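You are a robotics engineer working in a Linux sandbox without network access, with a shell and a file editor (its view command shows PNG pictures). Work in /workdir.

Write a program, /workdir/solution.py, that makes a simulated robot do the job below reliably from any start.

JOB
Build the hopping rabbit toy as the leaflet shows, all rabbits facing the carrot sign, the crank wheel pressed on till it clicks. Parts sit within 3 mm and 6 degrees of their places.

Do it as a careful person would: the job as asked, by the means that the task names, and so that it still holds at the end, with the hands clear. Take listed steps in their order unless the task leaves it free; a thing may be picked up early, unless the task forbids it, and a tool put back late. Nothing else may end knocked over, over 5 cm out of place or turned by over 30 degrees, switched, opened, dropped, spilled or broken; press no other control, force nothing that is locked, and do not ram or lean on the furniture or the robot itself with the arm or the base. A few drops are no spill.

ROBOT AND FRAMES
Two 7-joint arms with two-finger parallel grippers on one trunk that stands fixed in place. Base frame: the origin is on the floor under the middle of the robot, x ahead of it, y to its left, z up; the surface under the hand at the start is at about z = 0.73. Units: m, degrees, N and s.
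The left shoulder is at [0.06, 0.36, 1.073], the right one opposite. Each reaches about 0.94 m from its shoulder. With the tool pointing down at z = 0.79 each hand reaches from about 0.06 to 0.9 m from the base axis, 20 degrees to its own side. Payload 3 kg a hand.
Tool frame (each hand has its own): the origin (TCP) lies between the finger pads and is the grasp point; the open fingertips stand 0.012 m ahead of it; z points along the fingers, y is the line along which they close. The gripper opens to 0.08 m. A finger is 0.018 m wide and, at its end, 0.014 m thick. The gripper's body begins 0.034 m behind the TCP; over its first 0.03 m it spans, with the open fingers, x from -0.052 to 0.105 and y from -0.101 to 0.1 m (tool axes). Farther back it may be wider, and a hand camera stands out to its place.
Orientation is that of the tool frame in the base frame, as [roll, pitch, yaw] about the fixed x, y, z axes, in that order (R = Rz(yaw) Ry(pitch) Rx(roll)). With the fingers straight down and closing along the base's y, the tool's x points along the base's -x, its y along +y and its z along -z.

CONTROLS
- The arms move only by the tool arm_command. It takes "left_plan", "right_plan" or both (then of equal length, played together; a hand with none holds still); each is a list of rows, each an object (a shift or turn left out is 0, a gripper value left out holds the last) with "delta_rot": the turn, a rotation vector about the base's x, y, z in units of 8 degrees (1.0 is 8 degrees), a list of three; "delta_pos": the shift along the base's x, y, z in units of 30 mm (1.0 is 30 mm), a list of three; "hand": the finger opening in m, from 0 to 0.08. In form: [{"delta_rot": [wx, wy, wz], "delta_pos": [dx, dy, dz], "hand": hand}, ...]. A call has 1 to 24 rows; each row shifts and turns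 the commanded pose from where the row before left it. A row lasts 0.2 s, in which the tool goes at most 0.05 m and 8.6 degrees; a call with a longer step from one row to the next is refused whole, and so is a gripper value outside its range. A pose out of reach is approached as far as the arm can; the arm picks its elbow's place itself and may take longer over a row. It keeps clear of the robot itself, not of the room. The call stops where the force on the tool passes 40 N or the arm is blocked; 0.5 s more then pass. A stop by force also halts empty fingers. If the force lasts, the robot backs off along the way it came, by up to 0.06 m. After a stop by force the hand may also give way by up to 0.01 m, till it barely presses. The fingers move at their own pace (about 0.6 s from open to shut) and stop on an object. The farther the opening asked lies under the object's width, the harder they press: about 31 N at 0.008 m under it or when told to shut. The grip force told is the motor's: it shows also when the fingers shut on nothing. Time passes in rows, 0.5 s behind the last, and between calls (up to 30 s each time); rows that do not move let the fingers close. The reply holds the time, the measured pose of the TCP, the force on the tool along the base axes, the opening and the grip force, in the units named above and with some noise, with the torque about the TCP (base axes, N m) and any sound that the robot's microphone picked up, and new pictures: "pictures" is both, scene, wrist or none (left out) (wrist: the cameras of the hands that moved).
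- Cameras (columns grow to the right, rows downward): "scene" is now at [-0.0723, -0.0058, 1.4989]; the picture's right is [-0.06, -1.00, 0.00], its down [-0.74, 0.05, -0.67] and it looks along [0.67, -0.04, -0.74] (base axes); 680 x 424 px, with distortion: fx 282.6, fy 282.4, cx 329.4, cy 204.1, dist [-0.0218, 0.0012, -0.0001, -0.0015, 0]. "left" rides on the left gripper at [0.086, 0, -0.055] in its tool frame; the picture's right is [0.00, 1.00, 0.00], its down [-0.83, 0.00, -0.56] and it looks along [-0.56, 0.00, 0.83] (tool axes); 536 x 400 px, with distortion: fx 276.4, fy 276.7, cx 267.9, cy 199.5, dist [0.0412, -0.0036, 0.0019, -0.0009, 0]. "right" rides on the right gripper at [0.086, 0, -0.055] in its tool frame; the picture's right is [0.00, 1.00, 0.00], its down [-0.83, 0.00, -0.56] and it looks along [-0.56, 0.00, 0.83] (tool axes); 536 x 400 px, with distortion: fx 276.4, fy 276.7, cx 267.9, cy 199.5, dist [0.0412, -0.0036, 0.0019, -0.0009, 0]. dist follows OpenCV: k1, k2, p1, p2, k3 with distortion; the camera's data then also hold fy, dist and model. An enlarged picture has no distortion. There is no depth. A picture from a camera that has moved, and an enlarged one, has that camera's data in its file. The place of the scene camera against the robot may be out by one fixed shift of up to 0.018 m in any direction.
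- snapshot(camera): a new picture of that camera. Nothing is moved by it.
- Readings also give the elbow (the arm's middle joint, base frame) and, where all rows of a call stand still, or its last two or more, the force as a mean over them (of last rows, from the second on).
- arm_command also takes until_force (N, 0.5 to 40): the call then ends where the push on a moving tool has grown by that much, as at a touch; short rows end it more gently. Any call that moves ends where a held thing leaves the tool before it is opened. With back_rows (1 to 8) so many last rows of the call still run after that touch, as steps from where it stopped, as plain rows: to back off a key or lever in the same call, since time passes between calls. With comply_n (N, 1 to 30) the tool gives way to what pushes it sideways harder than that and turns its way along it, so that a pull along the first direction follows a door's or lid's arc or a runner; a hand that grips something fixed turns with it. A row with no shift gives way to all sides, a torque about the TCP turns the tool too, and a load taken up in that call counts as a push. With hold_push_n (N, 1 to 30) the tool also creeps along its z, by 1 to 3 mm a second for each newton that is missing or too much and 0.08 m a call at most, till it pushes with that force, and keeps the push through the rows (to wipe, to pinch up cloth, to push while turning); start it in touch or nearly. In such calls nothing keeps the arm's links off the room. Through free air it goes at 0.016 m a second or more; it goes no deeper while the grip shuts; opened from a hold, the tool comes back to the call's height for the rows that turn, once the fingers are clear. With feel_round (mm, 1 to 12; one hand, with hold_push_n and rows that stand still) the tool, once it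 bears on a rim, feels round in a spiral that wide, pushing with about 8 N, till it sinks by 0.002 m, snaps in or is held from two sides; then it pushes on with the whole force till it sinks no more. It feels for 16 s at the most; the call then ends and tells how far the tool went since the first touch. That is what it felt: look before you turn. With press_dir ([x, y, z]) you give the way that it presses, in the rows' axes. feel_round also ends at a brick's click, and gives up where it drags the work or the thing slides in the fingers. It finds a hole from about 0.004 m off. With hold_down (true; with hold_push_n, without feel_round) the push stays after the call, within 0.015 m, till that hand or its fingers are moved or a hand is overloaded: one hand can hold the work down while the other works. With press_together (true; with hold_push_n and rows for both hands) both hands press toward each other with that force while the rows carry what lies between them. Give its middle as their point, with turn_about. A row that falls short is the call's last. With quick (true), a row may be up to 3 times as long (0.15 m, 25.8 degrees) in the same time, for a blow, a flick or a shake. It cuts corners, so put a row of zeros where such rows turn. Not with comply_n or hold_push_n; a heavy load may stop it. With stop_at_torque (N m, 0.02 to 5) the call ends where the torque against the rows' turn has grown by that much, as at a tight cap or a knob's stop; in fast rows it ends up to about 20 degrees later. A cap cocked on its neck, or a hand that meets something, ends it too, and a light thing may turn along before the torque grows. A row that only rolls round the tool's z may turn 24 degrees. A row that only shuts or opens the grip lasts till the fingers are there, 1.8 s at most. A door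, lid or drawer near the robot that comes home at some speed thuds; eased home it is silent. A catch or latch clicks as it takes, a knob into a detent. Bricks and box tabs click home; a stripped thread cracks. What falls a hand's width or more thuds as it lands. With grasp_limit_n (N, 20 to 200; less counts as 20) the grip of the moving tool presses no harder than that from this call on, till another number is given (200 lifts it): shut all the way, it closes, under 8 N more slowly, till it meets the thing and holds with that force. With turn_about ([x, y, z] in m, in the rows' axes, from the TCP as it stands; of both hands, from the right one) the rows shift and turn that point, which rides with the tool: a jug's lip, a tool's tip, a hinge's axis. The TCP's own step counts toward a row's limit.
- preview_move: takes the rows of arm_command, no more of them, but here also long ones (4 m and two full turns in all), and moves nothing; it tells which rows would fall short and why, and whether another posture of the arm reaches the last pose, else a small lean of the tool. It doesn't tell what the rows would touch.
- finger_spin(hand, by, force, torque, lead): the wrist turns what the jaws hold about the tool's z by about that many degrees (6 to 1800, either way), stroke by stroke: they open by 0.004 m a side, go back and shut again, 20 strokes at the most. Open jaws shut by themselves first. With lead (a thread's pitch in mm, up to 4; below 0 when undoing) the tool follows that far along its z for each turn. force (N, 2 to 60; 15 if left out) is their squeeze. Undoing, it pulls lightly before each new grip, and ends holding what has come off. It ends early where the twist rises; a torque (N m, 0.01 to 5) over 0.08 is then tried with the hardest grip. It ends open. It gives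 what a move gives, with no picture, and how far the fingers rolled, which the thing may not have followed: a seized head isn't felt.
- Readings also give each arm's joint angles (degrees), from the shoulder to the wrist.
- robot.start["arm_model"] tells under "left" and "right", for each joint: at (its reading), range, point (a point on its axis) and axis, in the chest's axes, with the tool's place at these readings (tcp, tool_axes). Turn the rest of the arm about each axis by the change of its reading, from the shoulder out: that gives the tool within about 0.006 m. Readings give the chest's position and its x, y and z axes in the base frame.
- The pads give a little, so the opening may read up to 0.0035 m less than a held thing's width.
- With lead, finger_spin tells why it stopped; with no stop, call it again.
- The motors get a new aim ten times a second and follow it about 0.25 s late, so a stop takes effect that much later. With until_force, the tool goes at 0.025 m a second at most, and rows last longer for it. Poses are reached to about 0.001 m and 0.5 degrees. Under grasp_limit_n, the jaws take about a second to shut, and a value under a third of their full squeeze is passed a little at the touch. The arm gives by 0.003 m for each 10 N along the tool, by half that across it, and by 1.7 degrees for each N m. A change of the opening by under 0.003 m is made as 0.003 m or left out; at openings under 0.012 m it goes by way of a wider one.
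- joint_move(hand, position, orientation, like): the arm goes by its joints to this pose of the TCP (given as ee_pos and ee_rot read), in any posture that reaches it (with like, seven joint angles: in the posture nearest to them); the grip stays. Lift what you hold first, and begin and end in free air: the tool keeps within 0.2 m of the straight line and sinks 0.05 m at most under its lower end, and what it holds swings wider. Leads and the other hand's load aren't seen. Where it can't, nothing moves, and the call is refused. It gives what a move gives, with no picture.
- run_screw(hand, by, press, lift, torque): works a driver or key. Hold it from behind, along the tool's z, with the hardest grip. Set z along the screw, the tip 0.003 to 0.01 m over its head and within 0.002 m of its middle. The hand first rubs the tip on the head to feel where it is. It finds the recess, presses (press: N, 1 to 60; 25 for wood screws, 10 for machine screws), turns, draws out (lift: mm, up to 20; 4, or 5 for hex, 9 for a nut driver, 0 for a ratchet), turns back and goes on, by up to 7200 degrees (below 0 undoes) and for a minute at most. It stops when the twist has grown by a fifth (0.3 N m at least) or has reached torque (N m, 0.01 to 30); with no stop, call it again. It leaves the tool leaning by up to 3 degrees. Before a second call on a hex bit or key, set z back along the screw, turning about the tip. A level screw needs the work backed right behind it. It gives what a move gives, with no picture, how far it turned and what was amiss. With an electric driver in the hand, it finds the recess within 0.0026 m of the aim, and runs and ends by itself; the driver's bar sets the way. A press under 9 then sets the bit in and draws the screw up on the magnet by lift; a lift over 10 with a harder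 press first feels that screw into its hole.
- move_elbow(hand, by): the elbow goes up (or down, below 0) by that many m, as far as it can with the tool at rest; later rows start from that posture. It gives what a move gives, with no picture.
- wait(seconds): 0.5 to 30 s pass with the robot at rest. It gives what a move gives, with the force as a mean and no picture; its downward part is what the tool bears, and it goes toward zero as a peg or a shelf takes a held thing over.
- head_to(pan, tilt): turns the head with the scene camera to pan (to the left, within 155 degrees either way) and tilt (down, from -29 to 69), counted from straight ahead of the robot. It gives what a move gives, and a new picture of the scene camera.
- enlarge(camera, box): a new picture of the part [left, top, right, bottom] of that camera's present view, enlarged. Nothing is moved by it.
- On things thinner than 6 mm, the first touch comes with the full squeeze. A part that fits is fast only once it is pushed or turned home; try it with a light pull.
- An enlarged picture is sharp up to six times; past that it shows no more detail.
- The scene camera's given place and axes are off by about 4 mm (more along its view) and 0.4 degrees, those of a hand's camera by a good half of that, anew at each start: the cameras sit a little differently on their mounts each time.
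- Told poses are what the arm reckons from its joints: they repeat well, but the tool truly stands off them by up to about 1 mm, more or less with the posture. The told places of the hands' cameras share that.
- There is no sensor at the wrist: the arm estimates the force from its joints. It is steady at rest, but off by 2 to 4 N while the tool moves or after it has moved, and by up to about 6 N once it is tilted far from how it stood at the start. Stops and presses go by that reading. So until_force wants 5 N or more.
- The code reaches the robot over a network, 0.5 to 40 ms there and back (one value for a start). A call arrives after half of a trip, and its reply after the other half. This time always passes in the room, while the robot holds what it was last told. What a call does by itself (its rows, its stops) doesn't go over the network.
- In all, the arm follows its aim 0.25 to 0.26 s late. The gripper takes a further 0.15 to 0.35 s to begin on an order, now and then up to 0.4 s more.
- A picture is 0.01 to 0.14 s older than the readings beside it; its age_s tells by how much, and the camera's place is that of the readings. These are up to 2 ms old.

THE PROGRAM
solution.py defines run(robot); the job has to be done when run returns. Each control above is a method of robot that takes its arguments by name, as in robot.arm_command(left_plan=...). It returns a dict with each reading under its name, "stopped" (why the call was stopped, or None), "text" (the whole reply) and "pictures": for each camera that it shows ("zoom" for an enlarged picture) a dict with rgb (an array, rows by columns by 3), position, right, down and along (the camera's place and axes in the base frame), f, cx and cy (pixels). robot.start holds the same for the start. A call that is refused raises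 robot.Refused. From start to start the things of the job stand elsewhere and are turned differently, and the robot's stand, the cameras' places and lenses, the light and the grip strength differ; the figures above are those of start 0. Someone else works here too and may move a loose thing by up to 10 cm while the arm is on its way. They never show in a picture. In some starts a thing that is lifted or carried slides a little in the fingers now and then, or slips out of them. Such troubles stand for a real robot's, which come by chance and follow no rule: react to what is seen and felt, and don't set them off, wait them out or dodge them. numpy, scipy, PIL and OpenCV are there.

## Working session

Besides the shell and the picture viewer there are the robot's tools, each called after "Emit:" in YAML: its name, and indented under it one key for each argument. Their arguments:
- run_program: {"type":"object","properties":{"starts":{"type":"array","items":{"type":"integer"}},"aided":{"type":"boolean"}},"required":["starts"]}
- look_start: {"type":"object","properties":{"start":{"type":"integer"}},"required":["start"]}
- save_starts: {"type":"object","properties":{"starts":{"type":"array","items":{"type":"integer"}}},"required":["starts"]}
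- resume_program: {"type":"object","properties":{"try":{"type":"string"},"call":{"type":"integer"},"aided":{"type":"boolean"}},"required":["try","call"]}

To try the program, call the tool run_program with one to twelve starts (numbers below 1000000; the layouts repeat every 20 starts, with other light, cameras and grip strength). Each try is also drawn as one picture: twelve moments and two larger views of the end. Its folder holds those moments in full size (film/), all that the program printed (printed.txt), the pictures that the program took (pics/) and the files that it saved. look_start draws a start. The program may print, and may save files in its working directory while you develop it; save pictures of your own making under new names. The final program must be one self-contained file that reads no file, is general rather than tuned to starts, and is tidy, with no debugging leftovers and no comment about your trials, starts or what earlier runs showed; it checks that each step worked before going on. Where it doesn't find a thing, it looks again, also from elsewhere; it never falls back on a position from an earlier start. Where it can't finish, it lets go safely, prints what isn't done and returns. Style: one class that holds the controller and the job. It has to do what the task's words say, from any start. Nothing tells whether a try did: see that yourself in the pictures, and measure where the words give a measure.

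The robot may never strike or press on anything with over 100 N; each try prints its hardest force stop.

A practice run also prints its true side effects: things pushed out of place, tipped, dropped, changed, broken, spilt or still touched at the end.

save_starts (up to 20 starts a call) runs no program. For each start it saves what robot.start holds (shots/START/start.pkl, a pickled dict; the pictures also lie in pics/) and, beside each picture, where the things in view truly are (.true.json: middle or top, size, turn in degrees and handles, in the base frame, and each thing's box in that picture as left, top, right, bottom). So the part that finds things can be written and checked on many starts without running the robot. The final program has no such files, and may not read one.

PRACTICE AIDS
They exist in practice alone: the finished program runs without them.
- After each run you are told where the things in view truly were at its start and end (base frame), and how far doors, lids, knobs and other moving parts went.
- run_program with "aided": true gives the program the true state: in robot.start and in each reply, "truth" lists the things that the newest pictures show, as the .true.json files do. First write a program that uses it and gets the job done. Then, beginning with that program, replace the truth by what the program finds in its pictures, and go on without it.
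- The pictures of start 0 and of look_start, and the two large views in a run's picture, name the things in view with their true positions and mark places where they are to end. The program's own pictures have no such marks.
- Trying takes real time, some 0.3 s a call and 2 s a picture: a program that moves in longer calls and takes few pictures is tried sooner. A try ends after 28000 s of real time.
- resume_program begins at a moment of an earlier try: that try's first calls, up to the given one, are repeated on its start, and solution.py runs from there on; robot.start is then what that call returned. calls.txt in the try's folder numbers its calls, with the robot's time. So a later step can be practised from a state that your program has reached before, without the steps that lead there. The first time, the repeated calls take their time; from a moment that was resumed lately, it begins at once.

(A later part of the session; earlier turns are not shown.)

```bash
cd /workdir && cat src/40_job.py | sed -n 1,420p
```

```text
# ---------------------------------------------------------------- controller and job

# The tool's pose is meant on the part, a place's pose on its parent.
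Hold = namedtuple("Hold", "name side tool width opening pinch")
Place = namedtuple("Place", "parent pose depth")
Sighting = namedtuple("Sighting", "spot guesses close_up odd")


class Setback(Exception):
    """A step did not work."""


class Failure(Exception):
    """The job can't be finished."""


class ToyBuilder:
    OTHER = {"left": "right", "right": "left"}
    OUTWARD = {"left": 1, "right": -1}
    FAST, SLOW, CREEP = 45.0, 10.0, 2.0
    TOUCH = 12.0
    CLEARANCE = 40.0
    MAT_HEIGHT = 750.0
    ARM_LENGTH = 719.0
    ATTEMPTS = 14
    SEARCH = (0, 0, 0.3, -0.3, 0.6, -0.6, 0, 0.9, -0.9, 0.3, -0.3, 1.2, -1.2)

    NEARBY = Leeway((4, 4, 2, 0.3, 0.3, 1.5), (3, 1.2, 0.6), 15, 4)
    MOVED = Leeway((4, 4, 0.3, 0.1, 0.1, 1.5), (6, 3, 1.2), 120, 30)
    IN_FINGERS = Leeway((2, 0.3, 2, 0.7, 2, 0.7), (2.5, 1, 0.4), 40, 40, ALONG_Y)
    CAMERA_ERROR = Leeway((3, 3, 3, 0.3, 0.2, 0.3), (5, 2.5, 1))

    def __init__(self, robot):
        self.robot = robot
        self.now = robot.start
        self.mount = {side: inverse(self.tool(side)) @ told_camera(self.now["pictures"][side]) for side in self.OTHER}
        self.shoulder = {side: 1000 * np.add(robot.start["chest position"], robot.start["arm_model"][side]["point"][0])
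                         for side in self.OTHER}
        self.goal = {side: self.tool(side) for side in self.OTHER}
        self.exits = {}
        self.head = None
        self.watch = None
        self.hold = None
        self.clicked = False
        self.random = np.random.default_rng(0)
        self.shapes, self.homes = dict(SHAPES), dict(HOMES)
        self.at = {}
        self.built = ["plinth"]

    # ------------------------------------------------------------ readings and moves

    def tool(self, side):
        pose = shift(*np.multiply(self.now[side + "_ee_pos"], 1000))
        pose[:3, :3] = Rotation.from_euler("xyz", self.now[side + "_ee_rot"], degrees=True).as_matrix()
        return pose

    def gap(self, side):
        return 1000 * self.now[side + "_finger_gap"]

    def holds(self, side):
        return self.hold is not None and self.hold.side == side

    def origin(self, side):
        """The pose that the next rows count from: the last goal, unless the tool is far from it."""
        lag = offset(self.tool(side), self.goal[side])
        return self.goal[side] @ step(lag * (1.0 if np.abs(lag).max() > 1.0 else 0.3))

    def rows(self, side, path, pace, start=None):
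        here = self.origin(side) if start is None else start
        self.goal[side] = path[-1]
        return [row for leg in zip([here, *path], path) for row in rows_between(*leg, pace, 8)]

    def play(self, plans, **options):
        """Runs the rows of one hand or both; tells why they were stopped, if they were."""
        length = max(len(rows) for rows in plans.values())
        padded = {side + "_plan": rows + [{}] * (length - len(rows)) for side, rows in plans.items()}
        for first in range(0, length, 24):
            batch = {plan: rows[first:first + 24] for plan, rows in padded.items()}
            self.now = self.robot.arm_command(**batch, **options)
            stopped = self.now["stopped"]
            self.clicked |= any(word in str(self.now.get("heard")) for word in ("snap", "click"))
            if stopped:
                self.now = self.robot.wait(seconds=0.5)
                self.goal = {side: self.tool(side) for side in self.OTHER}
            self.follow_hold()
            if stopped:
                return stopped
        return None

    def follow_hold(self):
        if self.hold:
            name, side, tool, width, *_ = self.hold
            self.at[name] = self.tool(side) @ inverse(tool)
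            if self.gap(side) < 0.4 * width:
                self.hold = None
                self.goal = {side: self.tool(side) for side in self.OTHER}
                raise Setback(f"the {name} slipped out of the fingers")

    def move(self, side, *path, pace=FAST, opening=None, rest=2, start=None, **options):
        rows = self.rows(side, path, pace, start) + [{}] * rest
        if opening is not None:
            rows[0] = {**rows[0], "hand": opening / 1000}
        stopped = self.play({side: rows}, **options)
        if stopped:
            raise Setback(f"the {side} arm was stopped: {stopped}")

    def nudge(self, side, way):
        """Shifts the commanded pose by just this much, wherever the tool has got to."""
        self.move(side, shift(*way) @ self.goal[side], pace=self.CREEP, rest=1, start=self.goal[side])

    def feel_down(self, side, way, pace=SLOW / 2):
        """Lowers the commanded pose by this much or till the hand touches; tells whether it did."""
        rows = self.rows(side, [raised(self.goal[side], -way)], pace, self.goal[side])
        return self.play({side: rows + [{}]}, until_force=self.TOUCH) is not None

    def set_opening(self, side, opening):
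        for _ in range(3):
            if not self.play({side: [{"hand": opening / 1000}, {}]}):
                return
        raise Setback(f"the {side} fingers are held up")

    def leave(self, side, rest=0):
        """Takes the hand slowly out of the tight place that it is in, if any."""
        if side in self.exits:
            self.move(side, shift(*self.exits.pop(side)) @ self.tool(side), pace=self.SLOW * 0.7, rest=rest)

    def rise_needed(self, side, start, goal):
        """How far the straight way between two poses must be lifted to clear everything."""
        points, carried = [HAND_UNDERSIDE, cube((0, 0, 5), np.array([9, self.gap(side) / 2 + 15, 6]))], None
        if self.holds(side):
            carried = self.hold.name
            part = carry(inverse(self.hold.tool), self.shapes[carried].corners)
            points += [part + (12 - self.CLEARANCE) * pose[2, :3] for pose in (start, goal)]
        spin = rotation_vector(goal @ inverse(start))
        poses = [shift(*(start + share * (goal - start))[:3, 3]) @ turn(*share * spin) @ shift(*-start[:3, 3]) @ start
                 for share in np.linspace(0, 1, 40)]
        swept = np.vstack([carry(pose, np.vstack(points)) for pose in poses])
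        rise = self.MAT_HEIGHT + 25 - swept[:, 2].min()
        for name in set(self.at) - {carried}:
            corners = self.corners(name)
            over = ((swept > corners.min(0) - 20) & (swept < corners.max(0) + 20))[:, :2].all(1)
            if over.any():
                rise = max(rise, corners[:, 2].max() + 12 - swept[over, 2].min())
        return max(rise, 0.0)

    def way(self, side, here, goal):
        """Up, across and down."""
        height = min(max(here[2, 3], goal[2, 3]), self.MAT_HEIGHT + 230)
        start, end = (raised(pose, max(height - pose[2, 3], 0)) for pose in (here, goal))
        stops = [start, end]
        if abs(heading(start @ aimed(0)) - heading(end @ aimed(0))) > 135:
            stops.insert(1, shift(*(start + end)[:3, 3] / 2) @ aimed(0))
        rise = max(self.rise_needed(side, *leg) for leg in zip(stops, stops[1:]))
        stops = [raised(pose, rise) for pose in stops]
        return [stops[0], *stops, stops[-1], goal]

    def travel(self, side, goal, **options):
        self.leave(side)
        self.unwind(side, 95)
        start = self.tool(side)
        self.move(side, *self.way(side, start, goal), **options)
        if np.abs(offset(self.tool(side), goal)).max() > 6:
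            self.move(side, *self.way(side, self.tool(side), start))
            raise Setback(f"the {side} arm falls short")

    def can_travel(self, side, *goals):
        """Whether the arm's joints and the other arm let the tool go to these poses in turn."""
        path = [self.tool(side)]
        for goal in goals:
            path += self.way(side, path[-1], goal)
        rows = [row for leg in zip(path, path[1:]) for row in rows_between(*leg, 1000, 180)]
        return f"{side} hand would fall short" not in self.robot.preview_move(**{side + "_plan": rows})

    def unwind(self, side, limit):
        """Takes an arm whose upper link has twisted past the limit back to the posture that it began in."""
        angles = side + "_joint angles"
        if abs(self.now[angles][2]) > limit:
            self.move(side, *self.way(side, self.tool(side), self.parking(side)))
            self.now = self.robot.move_elbow(hand=side, by=0.1)
            with suppress(self.robot.Refused):
                self.now = self.robot.joint_move(hand=side, position=self.now[side + "_ee_pos"],
                                                 orientation=self.now[side + "_ee_rot"], like=self.robot.start[angles])
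            self.goal[side] = self.tool(side)

    def spare_spot(self, side):
        """A free spot of the table beside the mat."""
        return self.at["mat"] @ shift(-40, self.OUTWARD[side] * 490, TABLE_Z)

    def parking(self, side):
        """A pose high beside the mat, so far ahead that the upper arm stands about upright."""
        return shift(620, self.OUTWARD[side] * 490 + (self.at["mat"][1, 3] if self.at else 0), 1100) @ aimed(0)

    def park(self, side):
        """Takes the hand out of the way; with a part in it, it stays low over the table."""
        self.watch = None
        goal = self.spare_spot(side) @ shift(z=200) @ aimed(0) if self.holds(side) else self.parking(side)
        if np.linalg.norm(offset(self.tool(side), goal)) > 10:
            self.travel(side, goal, rest=0)
            self.unwind(side, 95 if self.holds(side) else 40)

    def make_room(self, side):
        self.leave(side)
        self.park(self.OTHER[side])

    # ------------------------------------------------------------ where things are

    def corners(self, *names):
        return np.vstack([carry(self.at[name], self.shapes[name].corners) for name in names])

    def around(self, *names):
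        """Everything but these things."""
        return [(self.shapes[name], pose) for name, pose in self.at.items() if name not in names]

    def obstacles(self, *names):
        return [(TABLE, self.at["mat"]), (LEAFLET, self.at["mat"]), *self.around(*names)]

    def wrist(self, side, tool):
        """Where the arm's wrist is with the tool at this pose."""
        flange = tool[:3, 3] - 207 * tool[:3, 2]
        arm = self.shoulder[side] - flange
        return flange + 88 * unit(arm - tool[:3, 2] * (arm @ tool[:3, 2]))

    def hand(self, side, tool=None, gap=None):
        tool, gap = self.tool(side) if tool is None else tool, gap or self.gap(side)
        return [(HAND, tool), (fingers(gap), tool), (WRIST, shift(*self.wrist(side, tool)))]

    def seat(self, name):
        part = PARTS[name]
        pose = shift(*np.subtract(part.seat, PARTS[part.parent].seat if part.parent in PARTS else 0))
        lift = 0.0
        if part.kind is RABBITS:
            x, y, z = carry(inverse(self.at["plinth"]), self.corners("cam shaft")).T
            lift = z[(abs(x) < 3) & (abs(y - part.seat[1]) < 10)].max(initial=part.seat[2]) - part.seat[2]
        return Place(part.parent, raised(pose, lift), part.depth - lift)

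    def pose_of(self, place):
        return self.at[place.parent] @ place.pose

    def landmarks(self, place):
        """The things that a place is measured by."""
        if place.parent == "mat":
            return ["mat"]
        return [name for name in self.built if name.endswith(("deck", "guide"))] or self.built

    def sits_at(self, name, place, along=2.5):
        kind = PARTS[name].kind
        limits = 2.5, along, 9 if kind is RABBITS else 2.5, 5, 180 if kind.form == "round" else 5, 5
        return any((np.abs(offset(self.at[name] @ twin, self.pose_of(place))) < limits).all() for twin in kind.twins)

    def unroll_shaft(self):
        """Takes the shaft's roll into its shape, since it may lie in the walls any way round."""
        pose = self.at["cam shaft"]
        roll = turn(y=np.degrees(np.arctan2(-pose[2, 0], pose[2, 2])))
        self.shapes["cam shaft"] = joined((self.shapes["cam shaft"], roll))
        self.at["cam shaft"] = pose @ inverse(roll)

    # ------------------------------------------------------------ looking

    def look(self, side, *close_ups):
        """The hand camera's picture, and an enlarged one around each set of points."""
        tool = self.tool(side)
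        camera, scene = tool @ self.mount[side], [(fingers(self.gap(side)), tool), *self.hand(self.OTHER[side])]
        views = [as_view(self.robot.snapshot(camera=side)["pictures"][side], camera, scene)]
        for points in close_ups:
            box = box_around(views[0], points)
            if box:
                views.append(as_view(self.robot.enlarge(camera=side, box=box)["pictures"]["zoom"], camera, scene))
        return views

    def look_from_head(self, points):
        """An enlarged picture of the head's camera around these points."""
        box = box_around(self.head, points, 8, 1 / 6)
        reply = self.robot.enlarge(camera="scene", box=box) if box else self.robot.snapshot(camera="scene")
        picture = reply["pictures"]["zoom" if box else "scene"]
        return as_view(picture, self.head.camera, self.hand("left") + self.hand("right"))

    def facing(self, side, target, yaw, lean, distance=330):
        """The tool's pose from which the hand's camera looks at the target."""
        camera = aimed(yaw, lean) @ self.mount[side]
        return shift(*(target - camera[:3, 3] - distance * camera[:3, 2])) @ aimed(yaw, lean)

    def misplacement(self, names, views, leeway, frame=None, least=FOUND):
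        """The move that takes these things, as one, to where the views show them; the leeway is the frame's."""
        frame = self.at[names[0]] if frame is None else frame
        thing = joined(*[(self.shapes[name], inverse(frame) @ self.at[name]) for name in names])
        found = find(thing, frame, views, self.around(*names), leeway)
        if found.match < least:
            raise Setback(f"the {names[0]} is not where it should be")
        return found.pose @ inverse(frame)

    def measure(self, names, views, leeway, along=(), **options):
        """Measures these things as one; some others may go along with them."""
        change = self.misplacement(names, views, leeway, **options)
        for name in {*names, *along}:
            self.at[name] = change @ self.at[name]

    def measure_place(self, place, views):
        along = () if place.parent == "mat" else self.built
        self.measure(self.landmarks(place), views, self.NEARBY, along, least=0.45)

    def set_right(self, view, names, leeway=CAMERA_ERROR, **options):
        """The view with its camera moved so that it sees these things where they are known to be."""
        return view._replace(camera=inverse(self.misplacement(names, [view], leeway, **options)) @ view.camera)

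    def post_watch(self, place):
        """Brings the free hand to where it sees the held part across the holding hand's line of sight."""
        holder = self.hold.side
        side, across = self.OTHER[holder], heading(self.tool(holder) @ aimed(0)) + 90
        target = raised(self.pose_of(place), place.depth + 55)[:3, 3]
        posts = [self.facing(side, target, across + back + aside, 25) for back in (0, 180) for aside in (-30, 30)]
        crowd = self.obstacles() + self.hand(holder) + self.hand(holder, raised(self.tool(holder), -50))
        for post in sorted(posts, key=lambda pose: np.linalg.norm(pose[:3, 3] - self.shoulder[side])):
            free = not collide(self.hand(side, post @ shift(-20, 0, 20), 80), crowd)
            if free and self.strain(side, post, 0) < np.inf and self.can_travel(side, post):
                self.travel(side, post, opening=80)
                self.watch = side, place
                return

    def watch_views(self, name):
        """The watching hand's close-up of the part and its place, if that hand is at its post."""
        if self.watch is None:
            return []
        side, place = self.watch
        mouth = raised(self.pose_of(place), place.depth)[:3, 3]
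        view = self.look(side, np.vstack([self.corners(name), cube(mouth, np.array([45, 45, 10]))]))[-1]
        return [self.set_right(view, self.landmarks(place), frame=shift(*mouth))]

    def measure_held(self, views):
        name, side, before, *_ = self.hold
        self.measure([name], self.watch_views(name) + views, self.IN_FINGERS, frame=self.tool(side))
        self.hold = self.hold._replace(tool=inverse(self.at[name]) @ self.tool(side))
        if np.abs(offset(self.hold.tool, before)).max() > 8:
            raise Setback(f"the {name} has slid in the fingers")

    def aim(self, place):
        """Measures the place and the held part in the same pictures."""
        views = self.look(self.hold.side, cube(raised(self.pose_of(place), place.depth + 10)[:3, 3], 30))
        self.measure_place(place, views)
        self.measure_held(views)

    def check(self, name, place, views, along=2.5):
        """Measures a part that should sit at this place."""
        kind = PARTS[name].kind
        roll = 10 if kind.form == "round" else 1.5
        leeway = Leeway((1.5, 2, 2, 1.5, roll, 1.5), (4, 2, 0.8), 14, 4 * roll, kind.shape.prisms[-1].frame)
        self.measure([name], views, leeway)
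        if not self.sits_at(name, place, along):
            raise Setback(f"the {name} does not sit right")
        if kind is SHAFTS:
            self.unroll_shaft()
        elif kind is not CRANKS:
            self.at[name] = self.pose_of(place)

    # ------------------------------------------------------------ finding the kit

    def calibrate(self, side):
        """Finds where the camera sits on the hand from its view of the open fingers."""
        tool, pads = self.tool(side), pad_edges(self.gap(side))
        halves = [carry(tool, pads.corners[pads.corners[:, 1] * sign > 0]) for sign in (1, -1)]
        views = [view._replace(scene=()) for view in self.look(side, *halves)]
        guesses = [shift(*way * views[0].camera[:3, 2]) @ tool for way in range(-16, 17, 2)]
        guesses = search(pads, guesses, views[0], 10, count=6, grain=0.3, plane=views[0].camera)
        black = np.array([(9, sign * (self.gap(side) / 2 + 7.5), z) for sign in (1, -1) for z in (-2, 2, 6)])
        fits = [fit(pads, guess, views, (4, 4, 4, 0.25, 0.25, 0.25), spans=(1.5, 0.6, 0.25), prior=tool)
                for guess in guesses]
        found = max(fits, key=lambda each: each.match - colour_at(views[0], carry(each.pose, black)).mean() / 200)
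        if found.match > FOUND:
            self.mount[side] = inverse(found.pose) @ views[0].camera

    def survey(self, picture):
        """Finds the mat with the kit on it, first in the head's picture, then from both hands."""
        self.head = as_view(picture, told_camera(picture), self.hand("left") + self.hand("right"))
        rough, score = find_mat(self.head, self.MAT_HEIGHT)
        if score < 0.25:
            raise Setback("the mat is not in sight")
        seen = mat = levelled(fit(KIT, rough, [self.head], (20, 20, 1, 0.3, 0.3, 3), spans=(25, 12, 6)).pose)
        posts = {side: mat @ shift(-60, sign * 200, 230) @ aimed(0) for side, sign in self.OUTWARD.items()}
        self.play({side: [{"hand": 0.08}, *self.rows(side, [posts[side]], self.FAST), {}, {}, {}] for side in posts})
        for side in self.OTHER:
            self.calibrate(side)
            views = self.look(side)
            guesses = search(KIT, [mat @ turn(z=yaw) for yaw in (-2, 0, 2)], views[0], 60, count=2, grain=0.8)
            found = best_fit(KIT, guesses, views, (5, 5, 5, 0.3, 0.3, 2), [(HOLDERS, mat)], (8, 4, 2, 1))
            if found.match < 0.5:
                raise Setback("the kit is not on the mat")
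            mat = levelled(found.pose)
        self.at = {name: mat @ shift(*home) for name, home in self.homes.items()}
        self.head = self.head._replace(camera=mat @ inverse(seen) @ self.head.camera)
        self.head = self.set_right(self.head, list(self.at), Leeway((25, 25, 25, 0.4, 0.4, 1), (16, 10, 6, 6)), least=0)
        self.tell_rabbits()

    def tell_rabbits(self):
        """Names the rabbits in the holders by their colours and sees which way each one faces."""
        tints = {"yellow rabbit": (0, 1, -1), "pink rabbit": (1, -1, 0), "white rabbit": (0, 0, 0)}
        view = self.look("left", self.corners(*tints))[-1]
        seen = []
        for name in tints:
            poses = [self.at[name], self.at[name] @ turn(z=180)]
            ahead, back = (fit(RABBIT, pose, [view], (2, 2, 1, 1, 1, 2), self.around(name), (3, 1.2)) for pose in poses)
            colour = np.median(colour_at(view, carry(self.at[name], cube((-2.5, 0, 78), np.array([0, 6, 5])))), 0)
            seen.append((colour / colour.sum(), poses[int(back.match > ahead.match + 0.15)], self.homes[name]))
        for name, tint in tints.items():
            _, self.at[name], self.homes[name] = seen.pop(int(np.argmax([entry[0] @ tint for entry in seen])))

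    def find_kit(self):
        pan, tilt_down = self.robot.start["head pan, tilt"]
        picture = self.robot.start["pictures"]["scene"]
        for aside in (0, 25, -25, 50, -50, 0):
            try:
                return self.survey(picture)
            except Setback as trouble:
                print(f"{trouble}; looking again")
            for side in self.OTHER:
                self.park(side)
            picture = self.robot.head_to(pan=pan + aside, tilt=tilt_down)["pictures"]["scene"]
        raise Failure("the kit was not found")

    # ------------------------------------------------------------ finding things again
```

```bash
cd /workdir && cat src/40_job.py | sed -n 420,800p
```

```text
    def look_over(self, side, tool):
        self.make_room(side)
        self.travel(side, tool, opening=80)

    def nearer_hand(self, point):
        return "left" if carry(inverse(self.at["mat"]), point)[1] > 0 else "right"

    def resurvey(self, name):
        """Measures the mat and the toy anew with a free hand, since both lie loose."""
        side = self.OTHER[self.hold.side] if self.hold else self.nearer_hand(self.at[name][:3, 3])
        self.look_over(side, self.facing(side, self.at["plinth"][:3, 3], -20 * self.OUTWARD[side], 0, 380))
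        views = self.look(side, self.corners(*self.built))
        waiting = [other for other in PARTS if other not in (name, *self.built)]
        self.measure(["mat", *waiting], views[:1], self.MOVED, least=0.45)
        self.measure(self.built, views, self.MOVED, least=0.45)

    def lookouts(self, *targets):
        """Hands and their poses for looking at the targets, first from the front, then from the side."""
        for yaw, target in product((-25, 35, -85), targets):
            side = self.nearer_hand(target)
            tool = self.facing(side, target, yaw * self.OUTWARD[side], 0, 350)
            if self.strain(side, tool, 0) < np.inf:
                yield side, tool

    def overview(self, side, name):
        """The hand's picture, with the camera set right by the things other than this part, and what is odd in it."""
        view = self.set_right(self.look(side)[0], [other for other in self.at if other != name], least=0)
        return view, oddness(view, self.at["mat"], self.around(name, "mat"))

    def close_up(self, side, view, name, *centres):
        half = 0.8 * bounding_ball(self.shapes[name])[1] + 20
        return self.look(side, np.vstack([cube(centre, half) for centre in centres]))[-1]._replace(camera=view.camera)

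    def sightings(self, name, side, likely):
        """Where the hand's camera may be seeing the part: near one of the likely poses, or anywhere."""
        thing, others, (view, odd) = self.shapes[name], self.obstacles(name), self.overview(side, name)
        middle, radius = bounding_ball(thing)
        found = []
        for guess in likely:
            if in_frame(view, project(view, carry(guess, middle))[0], 0):
                close_up = self.close_up(side, view, name, carry(guess, middle))
                pose, match = likeliest(thing, [guess], [close_up], others)
                if match > PLAUSIBLE:
                    found.append(Sighting(carry(pose, middle), [pose, guess], close_up, odd))
        for spot in odd_spots(odd, others, radius):
            found.append(Sighting(spot, [], self.close_up(side, view, name, spot), odd))
        return found

    def confirm(self, name, sighting):
        """Looks at a sighting from elsewhere and fits the part to both views."""
        kind, thing, others, spot = PARTS[name].kind, self.shapes[name], self.obstacles(name), sighting.spot
        middle, _ = bounding_ball(thing)
        sight, nearby = unit(spot - sighting.odd.camera[:3, 3]), cube(spot + [0, 0, 15], 10)

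        def worth(lookout):
            eye = (lookout[1] @ self.mount[lookout[0]])[:3, 3]
            return (in_sight(nearby, eye, others).mean() + 0.1) * min(np.linalg.norm(np.cross(eye - spot, sight)), 180)

        side, tool = max(self.lookouts(spot), key=worth, default=(None, None))
        if side is None:
            return Fit(None, 0.0)
        self.look_over(side, tool)
        view, odd = self.overview(side, name)
        guesses = sighting.guesses + by_silhouettes(thing, kind.twins, spot, [sighting.odd, odd], self.random)
        close_up = self.close_up(side, view, name, *[carry(guess, middle) for guess in guesses[:3]])
        best = likeliest(thing, guesses, [sighting.close_up, close_up], others).pose
        guesses = [shift(*way * sight) @ best for way in (0, -4, 4, -8, 8)]
        if kind.form == "round":
            guesses += [best @ turn(y=roll) for roll in range(20, 360, 20)]
        return likeliest(thing, guesses, [sighting.close_up, close_up], others)

    def locate(self, name):
        """Seeks a part that may have fallen or been moved."""
        last, seat, home = self.at[name], self.pose_of(self.seat(name)), self.at["mat"] @ shift(*self.homes[name])
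        targets = [last[:3, 3] + np.clip((home - last)[:3, 3] / 2, -150, 150)]
        targets += [self.spare_spot(side)[:3, 3] for side in self.OTHER]
        for side, tool in 2 * list(self.lookouts(*[np.r_[target[:2], self.MAT_HEIGHT] for target in targets])):
            self.look_over(side, tool)
            for sighting in self.sightings(name, side, (last, seat, home)):
                found = self.confirm(name, sighting)
                if found.match > PLAUSIBLE:
                    poses = [found.pose @ twin for twin in PARTS[name].kind.twins]
                    self.at[name] = min(poses, key=lambda pose: np.linalg.norm(offset(pose, seat)[3:]))
                    if name == "cam shaft":
                        self.unroll_shaft()
                    return
        raise Failure(f"the {name} was not found")

    # ------------------------------------------------------------ choosing how to take a part

    def strain(self, side, tool, rise):
        """How awkward a pose of the tool and the rise from it are for the arm."""
        lean, yaw = tilt(tool @ aimed(0)), abs(heading(tool @ aimed(0)))
        if lean > 61 or yaw > 135 or carry(tool, HAND.corners)[:, 2].min() < self.MAT_HEIGHT + TABLE_Z:
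            return np.inf
        wrists = [self.wrist(side, raised(tool, height)) for height in (0, rise)]
        spare = self.ARM_LENGTH - np.linalg.norm(wrists - self.shoulder[side], axis=1).max()
        return np.inf if spare < 2 else lean + yaw / 10 + 20 * max(12 - spare, 0)

    def has_room(self, hold, pose):
        """Whether the hand can come to the part at this pose, see it, close on it and leave it."""
        thing, others, tool = self.shapes[hold.name], self.obstacles(hold.name), pose @ hold.tool
        if (collide(self.hand(hold.side, tool, hold.width + 3), [(thing, pose)])
                or collide([(fingers(hold.width - 3), tool)], others)):
            return False
        way_out = [raised(backed(tool, way, hold.pinch), rise) for way, rise in ((0, 0), (15, 0), (35, 0), (35, 40))]
        if any(collide(self.hand(hold.side, each, hold.opening), [*others, (thing, pose)]) for each in way_out):
            return False
        return in_sight(carry(pose, thing.corners), (tool @ self.mount[hold.side])[:3, 3], others).mean() > 0.1

    def strain_at(self, hold, place):
        if place.parent == "cam shaft":
            usual = next(self.usual_holds(hold.name, None))[1]
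            if hold.side != usual.side or np.abs(offset(hold.tool, usual.tool)).max() > 8:
                return np.inf
        return self.strain(hold.side, self.pose_of(place) @ hold.tool, place.depth + self.CLEARANCE)

    def suits(self, hold, place):
        return self.strain_at(hold, place) < np.inf and self.has_room(hold, self.pose_of(place))

    def usual_holds(self, name, _):
        kind = PARTS[name].kind
        for order, grip in enumerate(kind.grips):
            for lean in range(grip.leans[0], grip.leans[1] + 1, 5):
                tool = shift(*grip.point) @ shift(z=lean / 10) @ aimed(grip.yaw, lean) @ shift(z=-GROOVE)
                yield 12 * order, Hold(name, grip.side, tool, kind.width, kind.width + 18, False)

    def all_holds(self, name, pose):
        """The usual holds, and pinches from every side with the fingertips more or less far past their point."""
        yield from self.usual_holds(name, pose)
        for pinch, flip, angle in product(PARTS[name].kind.pinches, (0, 180), np.arange(0, 360, 7.5)):
            tool = pose @ shift(*pinch.point) @ turn(y=pinch.roll) @ aimed(pinch.yaw + flip, angle) @ shift(z=-GROOVE)
            if tool[2, 2] < -0.45:
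                for side, bite in product(self.OTHER, (7, 4, 1.7)):
                    grasp = backed(tool, 10 * abs(tool[2, 0]) - 7 * tool[2, 2] - bite)
                    yield 60 - 5 * bite, Hold(name, side, inverse(pose) @ grasp, pinch.width, pinch.width + 9, True)

    def within_reach(self, holds, name, pose):
        """The holds that the arms reach with the part at this pose, each with its cost and the part's pose."""
        starts = enumerate(pose @ twin for twin in PARTS[name].kind.twins)
        takes = [(cost + bool(order) + self.strain(hold.side, start @ hold.tool, 60), hold, start)
                 for order, start in starts for cost, hold in holds(name, start)]
        return [take for take in takes if take[0] < np.inf]

    def options(self, takes, place):
        """Those of the holds that get the part to the place, easiest first, each with the part's pose."""
        rated = [(cost + self.strain_at(hold, place), hold, start) for cost, hold, start in takes]
        return ((hold, start) for cost, hold, start in sorted(rated, key=lambda take: take[0])
                if cost < np.inf and self.has_room(hold, self.pose_of(place)) and self.has_room(hold, start))

    def places(self, name):
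        """The part's seat, then the places where it can be put down to be taken anew."""
        kind = PARTS[name].kind
        peers = [other for other in PARTS if PARTS[other].kind is kind and other != name]
        seats = [name] + [other for other in peers if other not in self.built]
        holders = [shift(*self.homes[other]) @ yaw for other in (name, *peers) if other in (name, *self.built)
                   for yaw in spun(4 if kind is RABBITS else 1)]
        spots = [inverse(self.at["mat"]) @ self.spare_spot(side) @ yaw @ turn(*rest)
                 for rest in (*kind.rests, rotation_vector(self.at[name])) for side in self.OTHER for yaw in spun(8)]
        return [*map(self.seat, seats), *[Place("mat", holder, kind.sunk) for holder in holders],
                *[Place("mat", resting(self.shapes[name], spot, TABLE_Z), 0) for spot in spots]]

    def plan(self, name):
        """A hold on the part, and the first of its places that it can be taken to and from which a way leads on."""
        places = self.places(name)

        @cache
        def leads_on(holds, index):
            takes = self.within_reach(holds, name, self.pose_of(places[index])) if index else []
            return index == 0 or any(any(self.options(takes, places[earlier])) and leads_on(holds, earlier)
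                                     for earlier in range(index))

        for holds in (self.usual_holds, self.all_holds):
            unusual = holds == self.all_holds
            for side in self.OTHER if unusual else ():
                self.park(side)
            takes = self.within_reach(holds, name, squared(self.at[name]))
            takes = [(cost, hold, start) for cost, hold, start in takes if self.has_room(hold, start)]
            for index, place in enumerate(places):
                option = next(((hold, start) for hold, start in islice(self.options(takes, place), 8) if not unusual
                               or self.can_travel(hold.side, start @ hold.tool, self.pose_of(place) @ hold.tool)), None)
                if option and leads_on(holds, index):
                    hold, self.at[name] = option
                    return hold, place
        self.make_way(name)
        raise Setback(f"no hand can take the {name} from where it was")

    def make_way(self, name):
        """Mounts the next part of the same step first; with none left, drags this one aside."""
        later = list(PARTS)[list(PARTS).index(name) + 1:]
        peers = [other for other in later if PARTS[other].kind is PARTS[name].kind and other not in self.built]
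        if peers:
            self.mount_part(peers[0])
        else:
            self.drag_aside(name)

    def free_ways(self, name, points):
        """The ways in which the part can slide past everything, first those that leave room to take it."""
        mat, others, second_best = self.at["mat"], self.obstacles(name), []
        depth = carry(inverse(mat), points.mean(0))[0]
        for length, direction in product((50, 100, 150), self.random.permutation(spun(12))):
            way = length * (mat @ direction)[:3, 0]
            on_table = abs(depth + length * direction[0, 0]) < max(abs(depth) + 1, 140)
            passing = (points + share * way + [0, 0, 4] for share in np.linspace(0.2, 1, 5))
            if on_table and all(inside(each, others).mean() < 0.02 for each in passing):
                takes = self.within_reach(self.all_holds, name, shift(*way) @ self.at[name])
                if any(self.has_room(hold, start) for _, hold, start in takes):
                    yield way
                elif length < 150:
                    second_best.insert(0, way)
        yield from second_best

    def can_drag(self, name, side, start, way):
        others = self.obstacles(name)
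        stroke = [raised(start, 35), raised(start, 15)] + [shift(*way * index / 7) @ start for index in range(8)]
        return (self.strain(side, start, 45) + self.strain(side, stroke[-1], 45) < np.inf
                and not collide([(HAND, start)], [(self.shapes[name], self.at[name])])
                and not any(collide(self.hand(side, raised(tool, -2), 1), others) for tool in stroke))

    def drag_aside(self, name):
        """Sets the shut fingertips on a part, near its middle, and slides it elsewhere."""
        points = carry(self.at[name], filling(self.shapes[name], 300))
        spots = points[np.argsort(np.linalg.norm((points - points.mean(0))[:, :2], axis=1))[:200:40]]
        for way in self.free_ways(name, points):
            for spot, lean, yaw, side in product(spots, (0, 20, 40, -20), (0, 45, -45, 90, -90), self.OTHER):
                top = np.r_[spot[:2], points[np.linalg.norm((points - spot)[:, :2], axis=1) < 12, 2].max()]
                start = shift(*top) @ aimed(yaw, lean) @ shift(-10 * np.sign(lean), 0, -10.7)
                if self.can_drag(name, side, start, way):
                    self.travel(side, raised(start, 45), opening=0)
                    self.exits[side] = 0, 0, 45
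                    self.feel_down(side, 50)
                    self.nudge(side, (0, 0, -3))
                    pressing = self.goal[side]
                    self.move(side, shift(*way) @ pressing, pace=self.SLOW / 2, start=pressing, until_force=20)
                    self.at[name] = shift(*way) @ self.at[name]
                    return

    # ------------------------------------------------------------ handling parts

    def pick(self, hold):
        name, side = hold.name, hold.side

        def grasp(back=0):
            return backed(squared(self.at[name]) @ hold.tool, back, hold.pinch)

        self.make_room(side)
        self.travel(side, grasp(45), opening=hold.opening)
        self.measure([name], self.look(side, self.corners(name)), self.NEARBY)
        self.exits[side] = (grasp(45) - grasp())[:3, 3]
        self.move(side, grasp(35), grasp(), pace=self.SLOW, until_force=self.TOUCH)
        self.measure([name], self.look(side, self.corners(name)), Leeway((1, 1, 1, 0.3, 0.3, 1), (2, 0.8)), least=0.45)
        if np.abs(offset(grasp(), self.tool(side))[:3]).max() > 1.0:
            self.move(side, grasp())
        self.set_opening(side, 0)
        if not max(0.4 * hold.width, hold.width - 5) < self.gap(side) < hold.width + 3:
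            self.set_opening(side, hold.opening)
            raise Setback(f"the fingers did not close on the {name}")
        self.hold = hold
        self.exits[side] = 0, 0, 32

    def release(self):
        hold, self.hold = self.hold, None
        tool = self.tool(hold.side)
        self.exits[hold.side] = (backed(tool, 40, hold.pinch) - tool)[:3, 3]
        self.set_opening(hold.side, hold.opening)
        self.leave(hold.side, rest=2)

    def release_at(self, place):
        name, side = self.hold.name, self.hold.side
        self.release()
        views = self.look(side, self.corners(name))
        self.check(name, place, self.watch_views(name) + views)

    def carry_to(self, pose):
        self.make_room(self.hold.side)
        self.travel(self.hold.side, pose @ self.hold.tool)

    def bring(self, *poses, pace=SLOW / 2, **options):
        self.move(self.hold.side, *[pose @ self.hold.tool for pose in poses], pace=pace, **options)

    def line_up(self, pose, point):
        """Brings a point of the held part right over its place in this pose; bobbing keeps the joints from sticking."""
        for bob in (1.5, -1.5) * 5:
            miss = (carry(pose, point) - carry(self.at[self.hold.name], point)) * [1, 1, 0]
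            if (np.abs(miss @ pose[:3, :2]) < PARTS[self.hold.name].kind.within).all():
                return
            self.nudge(self.hold.side, 0.55 * miss + [0, 0, bob])

    def peck(self, pose, point, depth):
        """Lowers a point of the held part to this depth under the pose; backs off if it does not go in."""
        name, side, point = self.hold.name, self.hold.side, np.array(point, float)
        self.bring(raised(pose, 2), pace=self.CREEP)
        self.line_up(pose, point)
        way = (carry(self.at[name], point) - carry(pose, point))[2] + depth
        self.nudge(side, (0, 0, -way))
        self.measure_held(self.look(side))
        miss = carry(self.at[name], point) - carry(pose, point)
        if miss[2] < -depth / 2 and np.abs(np.r_[miss[:2], offset(self.at[name], pose)[3:]]).max() < 2.5:
            return True
        self.nudge(side, (0, 0, max(way, 2 - miss[2])))
        return False

    def insert(self, place):
        name, side = self.hold.name, self.hold.side
        kind = PARTS[name].kind
        tight = np.eye(3)[int(kind.within[0] >= kind.within[1])]
        self.carry_to(raised(self.pose_of(place), place.depth + self.CLEARANCE))
        if kind.form == "flat" or self.hold.pinch:
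            self.post_watch(place)
        self.aim(place)
        self.exits[side] = 0, 0, place.depth + 10
        self.bring(raised(self.pose_of(place), place.depth + 4), until_force=self.TOUCH)
        for aside in self.SEARCH:
            self.aim(place)
            if self.peck(raised(self.pose_of(place), place.depth) @ shift(*aside * tight), (0, 0, 0), 4):
                break
        else:
            raise Setback(f"the {name} does not go in")
        bottom = self.pose_of(place)[2, 3]
        if not self.feel_down(side, self.at[name][2, 3] - bottom - 3):
            self.feel_down(side, self.at[name][2, 3] - bottom + (-1.5 if kind is RABBITS else 1.5), self.CREEP)
        if self.at[name][2, 3] > bottom + (12 if kind is RABBITS else 4):
            raise Setback(f"the {name} is held up on its way in")
        self.release_at(place)

    def set_down(self, place):
        side = self.hold.side
        self.carry_to(raised(self.pose_of(place), self.CLEARANCE))
        self.measure_held(self.look(side))
        self.exits[side] = 0, 0, self.CLEARANCE
        self.bring(raised(self.pose_of(place), 10), until_force=self.TOUCH)
        self.feel_down(side, 9.7, self.CREEP)
        self.release_at(place)

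    # ------------------------------------------------------------ the crank wheel

    def push_on_brace(self):
        return float(np.dot(self.now["left_force"], self.at["cam shaft"][:3, 1]))

    def brace_shaft(self):
        """Sets the left fingers astride the shaft, behind the middle cam; tells the push on them while idle."""
        def fork(back):
            tips = levelled(self.at["cam shaft"]) @ shift(0, CAM_Y[1] + 7.5 + back, -1)
            return tips @ aimed(-90, 20) @ shift(9, 0, -10)

        self.travel("left", raised(fork(8), 45), opening=15)
        self.measure_place(self.seat("crank wheel"), self.look("left"))
        self.exits["left"] = 4 * self.at["cam shaft"][:3, 1] + [0, 0, 60]
        self.move("left", raised(fork(8), 35), fork(6), fork(0.5), pace=self.SLOW)
        return self.push_on_brace()

    def squeeze_hands(self, way):
        """Moves both hands by this much toward each other along the shaft."""
        row = way * self.at["cam shaft"][:3, 1] / 4 / 30
        self.play({side: [{"delta_pos": list(-sign * row)}] * 4 + [{}] for side, sign in self.OUTWARD.items()})

    def fit_crank(self, place):
        def before(back, across=0.0, up=0.0):
            return self.pose_of(place) @ shift(across, -back, up)

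        self.clicked = False
        self.carry_to(before(55))
        idle = self.brace_shaft()
        for across, up in ((0, 0.2), (0, 1.3), (0, -1), (1.2, 0.2), (-1.2, 0.2)):
            self.measure_held(self.look("right", self.corners("crank wheel")))
            self.exits["right"] = -45 * self.at["cam shaft"][:3, 1]
            self.bring(before(21))
            views = self.look("right", cube(before(0)[:3, 3], 22))
            self.measure_held(views)
            self.measure(["right wall"], views, Leeway((2, 2, 2, 1, 0.1, 0.3), (4, 2, 0.8, 0.4)))
            bearing = PARTS["cam shaft"].seat[2] - PARTS["right wall"].seat[2]
            self.at["cam shaft"][2, 3] = self.at["right wall"][2, 3] + bearing
            self.measure(["cam shaft"], views, Leeway((1, 2, 0.01, 0.01, 0.3, 0.2), (3, 1.2, 0.5)), least=0.45)
            self.bring(before(17, across, up), before(5, across, up), pace=self.CREEP)
            if self.push_on_brace() - idle < 3:
                break
            self.bring(before(55))
        else:
            raise Setback("the crank wheel does not go on")
        self.bring(before(0, 0, up), pace=self.CREEP)
```

```bash
cd /workdir && cat src/40_job.py | sed -n 800,1200p
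```

```text
        self.bring(before(0, 0, up), pace=self.CREEP)
        self.release()
        self.check("crank wheel", place, self.look("right", self.corners("crank wheel")), along=10)
        self.press_crank(idle)

    def press_crank(self, idle):
        """Presses the wheel on with the shut right fingers against the bracing left ones, till it clicks."""
        place = self.seat("crank wheel")

        def presser(back):
            return levelled(self.pose_of(place)) @ shift(0, -17 - back, 0) @ aimed(-90, -15) @ shift(-9, 0, -10)

        self.travel("right", raised(presser(16), 40), opening=0)
        self.exits["right"] = [0, 0, 30] - 25 * self.at["cam shaft"][:3, 1]
        self.move("right", raised(presser(16), 10), presser(12), presser(0), pace=self.SLOW / 2)
        way = 0.0
        while not self.clicked and way < 22 and self.push_on_brace() - idle < 31:
            self.squeeze_hands(2.0)
            way += 2.0
        self.squeeze_hands(-way - 3)
        self.leave("left")
        self.leave("right")
        self.set_opening("right", 60)
        views = self.look("right", self.corners("crank wheel"))
        self.measure(["right wall"], views, self.NEARBY, self.built)
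        self.check("crank wheel", place, views)
        if not self.clicked:
            raise Setback("the crank wheel did not click")
        self.centre_handle()

    def centre_handle(self):
        """Turns the crank's handle straight down by closing the fingers loosely round it."""
        handle = levelled(self.pose_of(self.seat("crank wheel"))) @ shift(0, -31, -14)
        tool = handle @ aimed(-90, -15) @ shift(z=-7)
        if "deck" in self.built:
            tool = handle @ aimed(90, 35) @ shift(z=-7)
        back = shift(*-45 * tool[:3, 2])
        self.travel("right", back @ tool, opening=45)
        self.exits["right"] = back[:3, 3]
        self.move("right", tool, pace=self.SLOW, until_force=self.TOUCH)
        for opening in (25, 11, 45):
            self.set_opening("right", opening)
        self.at["crank wheel"] = levelled(self.at["crank wheel"])

    # ------------------------------------------------------------ the deck

    def tab_places(self):
        """How far the tabs of the left and the right wall stand to the left of their places, seen from the head."""
        view = self.look_from_head(carry(self.at["plinth"], np.array([(0, 130, 0), (0, -150, 0), (0, 0, 130)])))
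        view = self.set_right(view, ["deck"])
        self.head = self.head._replace(camera=view.camera)
        self.measure(["plinth"], [view], Leeway((3, 3, 0.1, 0.05, 0.05, 1), (5, 2.5, 1), 15, 4), self.built)
        places = []
        for name in ("left wall", "right wall"):
            self.at[name] = self.pose_of(self.seat(name))
            tab = carry(self.at[name], np.array([0, 0, 108]))
            change = self.misplacement([name], [view], Leeway((0.2, 0.3, 0.2, 2, 0.1, 0.1), (4, 2, 1)), least=0.5)
            places.append((carry(change, tab) - tab) @ self.at[name][:3, 1])
        return places

    def fit_deck(self, place):
        """Sets the deck aslant on the left wall's tabs, then on the right wall's, then lowers it."""
        def aslant(along, y, height):
            return self.pose_of(place) @ shift(0, along + y, height) @ turn(x=-2) @ shift(y=-y)

        side = self.hold.side
        self.carry_to(aslant(0, WALL_Y, place.depth + self.CLEARANCE))
        self.measure_held(self.look(side))
        self.exits[side] = 0, 0, place.depth + 15
        self.bring(aslant(0, WALL_Y, place.depth + 9), until_force=self.TOUCH)
        for end, y in enumerate((WALL_Y, -WALL_Y)):
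            for aside in self.SEARCH:
                self.measure_held(self.look(side))
                along = self.tab_places()[end] + aside
                if self.peck(aslant(along, y, place.depth), (0, y, 0), 3.4):
                    break
            else:
                raise Setback("the deck does not go on")
        self.bring(raised(self.pose_of(place), 5), raised(self.pose_of(place), -1.5), pace=self.CREEP)
        self.release_at(place)

    # ------------------------------------------------------------ the job

    def deliver(self, place):
        if place.depth == 0:
            self.set_down(place)
        elif place.parent == "cam shaft":
            self.fit_crank(place)
        elif self.hold.name == "deck":
            self.fit_deck(place)
        else:
            self.insert(place)

    def recover(self, name, place, failures):
        """Gets the hands clear and finds things again; gives the place to try next with a part still held."""
        for side in self.OTHER:
            self.leave(side)
        if self.hold and failures > 1:
            self.resurvey(name)
        if self.hold:
            places = [each for each in (place, *self.places(name)) if failures < 3 or each.parent == "mat"]
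            place = next((each for each in places if failures < 5 and self.suits(self.hold, each)), None)
            if place:
                return place
            self.withdraw()
            self.let_go()
        self.resurvey(name)
        if name == "crank wheel" and self.clicked:
            self.at[name] = self.pose_of(self.seat(name))
        else:
            self.locate(name)
        return None

    def mount_part(self, name, failures=0):
        place = None
        for _ in range(self.ATTEMPTS):
            try:
                if failures:
                    place = self.recover(name, place, failures)
                if self.hold:
                    self.deliver(place)
                elif name == "crank wheel" and not self.clicked and self.sits_at(name, self.seat(name), along=10):
                    self.make_room("left")
                    self.press_crank(self.brace_shaft())
                elif not self.sits_at(name, self.seat(name)):
                    hold, place = self.plan(name)
                    self.pick(hold)
                    failures = 0
                    self.deliver(place)
                failures = 0
                if self.sits_at(name, self.seat(name)):
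                    self.built.append(name)
                    return
            except (Setback, self.robot.Refused) as trouble:
                print(f"{trouble}; trying again")
                failures += 1
        raise Failure(f"the {name} could not be put in its place")

    def inspect(self):
        """Looks the toy over. Figures that do not sit right no longer count as built; a turned crank is turned back."""
        self.look_over("right", self.facing("right", raised(self.at["plinth"], 90)[:3, 3], 40, 25))
        self.measure(self.built, self.look("right", self.corners(*self.built)), self.NEARBY, least=0.45)
        for name in [name for name in PARTS if name.endswith(("rabbit", "sign"))]:
            try:
                self.check(name, self.seat(name), self.look("right", self.corners(name))[-1:])
            except Setback as trouble:
                print(trouble)
                self.built.remove(name)
        self.check("crank wheel", self.seat("crank wheel"), self.look("right", self.corners("crank wheel"))[-1:])
        if abs(offset(self.at["crank wheel"], self.at["plinth"])[4]) > 5:
            self.centre_handle()

    def build(self):
        self.find_kit()
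        for doubts in range(3):
            for name in PARTS:
                if name not in self.built:
                    self.mount_part(name, doubts)
            self.inspect()
            if len(self.built) > len(PARTS):
                return

    def run(self):
        for stage in (self.build, self.withdraw, self.let_go, self.withdraw):
            try:
                stage()
            except Exception as trouble:
                print(trouble)
        missing = [name for name in PARTS if name not in self.built]
        print("Not done: " + ", ".join(missing) if missing else "The toy is built.")

    def withdraw(self):
        """Takes both hands clear, a free one first."""
        for side in self.OTHER:
            self.leave(side)
        for side in sorted(self.OTHER, key=self.holds):
            self.park(side)

    def let_go(self):
        """Puts a part that is still held down by touch, however it hangs in the fingers."""
        if self.hold:
            self.feel_down(self.hold.side, self.tool(self.hold.side)[2, 3] - self.spare_spot(self.hold.side)[2, 3] - 14)
            self.release()


def run(robot):
    ToyBuilder(robot).run()
```

```bash
cd /workdir && cat runs/054_start124/printed.txt; sed -n 215,275p runs/054_start124/calls.txt | cut -c1-200; ls runs/054_start124/pics | awk -F_ '$1>=215 && $1<=275' | grep png | tr '\n' ' '
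```

```text
the right wall has slid in the fingers; trying again
the middle guide is not where it should be; trying again
the middle guide is not where it should be; trying again
the middle guide is not where it should be; trying again
the middle guide is not where it should be; trying again
the middle guide is not where it should be; trying again
The toy is built.
215 263.5 s arm_command
216 264.9 s arm_command
217 267.0 s arm_command
218 267.0 s snapshot
219 267.0 s enlarge
220 271.8 s arm_command
221 271.8 s snapshot
222 271.8 s enlarge
223 274.6 s arm_command
224 274.6 s snapshot
225 274.7 s enlarge
226 276.1 s arm_command
227 277.6 s arm_command
228 281.1 s arm_command
229 281.2 s snapshot
230 281.2 s enlarge
231 284.1 s arm_command
232 284.1 s snapshot
233 284.1 s enlarge
234 288.8 s arm_command
235 292.7 s arm_command
236 292.7 s snapshot
237 292.7 s enlarge
238 299.3 s arm_command
239 303.4 s arm_command
240 303.4 s snapshot
241 303.5 s enlarge
242 308.0 s arm_command
243 312.0 s arm_command
244 312.0 s snapshot
245 312.0 s enlarge
246 318.2 s arm_command
247 321.5 s arm_command
248 321.5 s snapshot
249 321.6 s enlarge
250 325.3 s arm_command
251 329.2 s arm_command
252 329.2 s snapshot
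253 329.2 s enlarge
254 335.3 s arm_command
255 338.6 s arm_command
256 338.6 s snapshot
257 338.7 s enlarge
258 342.4 s arm_command
259 346.3 s arm_command
260 346.4 s snapshot
261 346.4 s enlarge
262 355.5 s arm_command
263 360.8 s arm_command
264 363.8 s arm_command
265 364.8 s wait
266 366.1 s arm_command
267 368.2 s arm_command
268 372.6 s arm_command
269 372.6 s snapshot
270 372.6 s enlarge
271 379.0 s arm_command
272 379.0 s snapshot
273 379.5 s snapshot
274 379.5 s enlarge
275 379.7 s snapshot
215_zoom.png 220_left.png 224_left.png 228_right.png 229_zoom.png 231_right.png 232_zoom.png 236_right.png 237_zoom.png 239_right.png 240_zoom.png 245_right.png 250_right.png 251_zoom.png 253_right.png 254_zoom.png 257_right.png 258_zoom.png 262_right.png 263_zoom.png 265_right.png 266_zoom.png 270_left.png 271_zoom.png 274_right.png 275_zoom.png 
```

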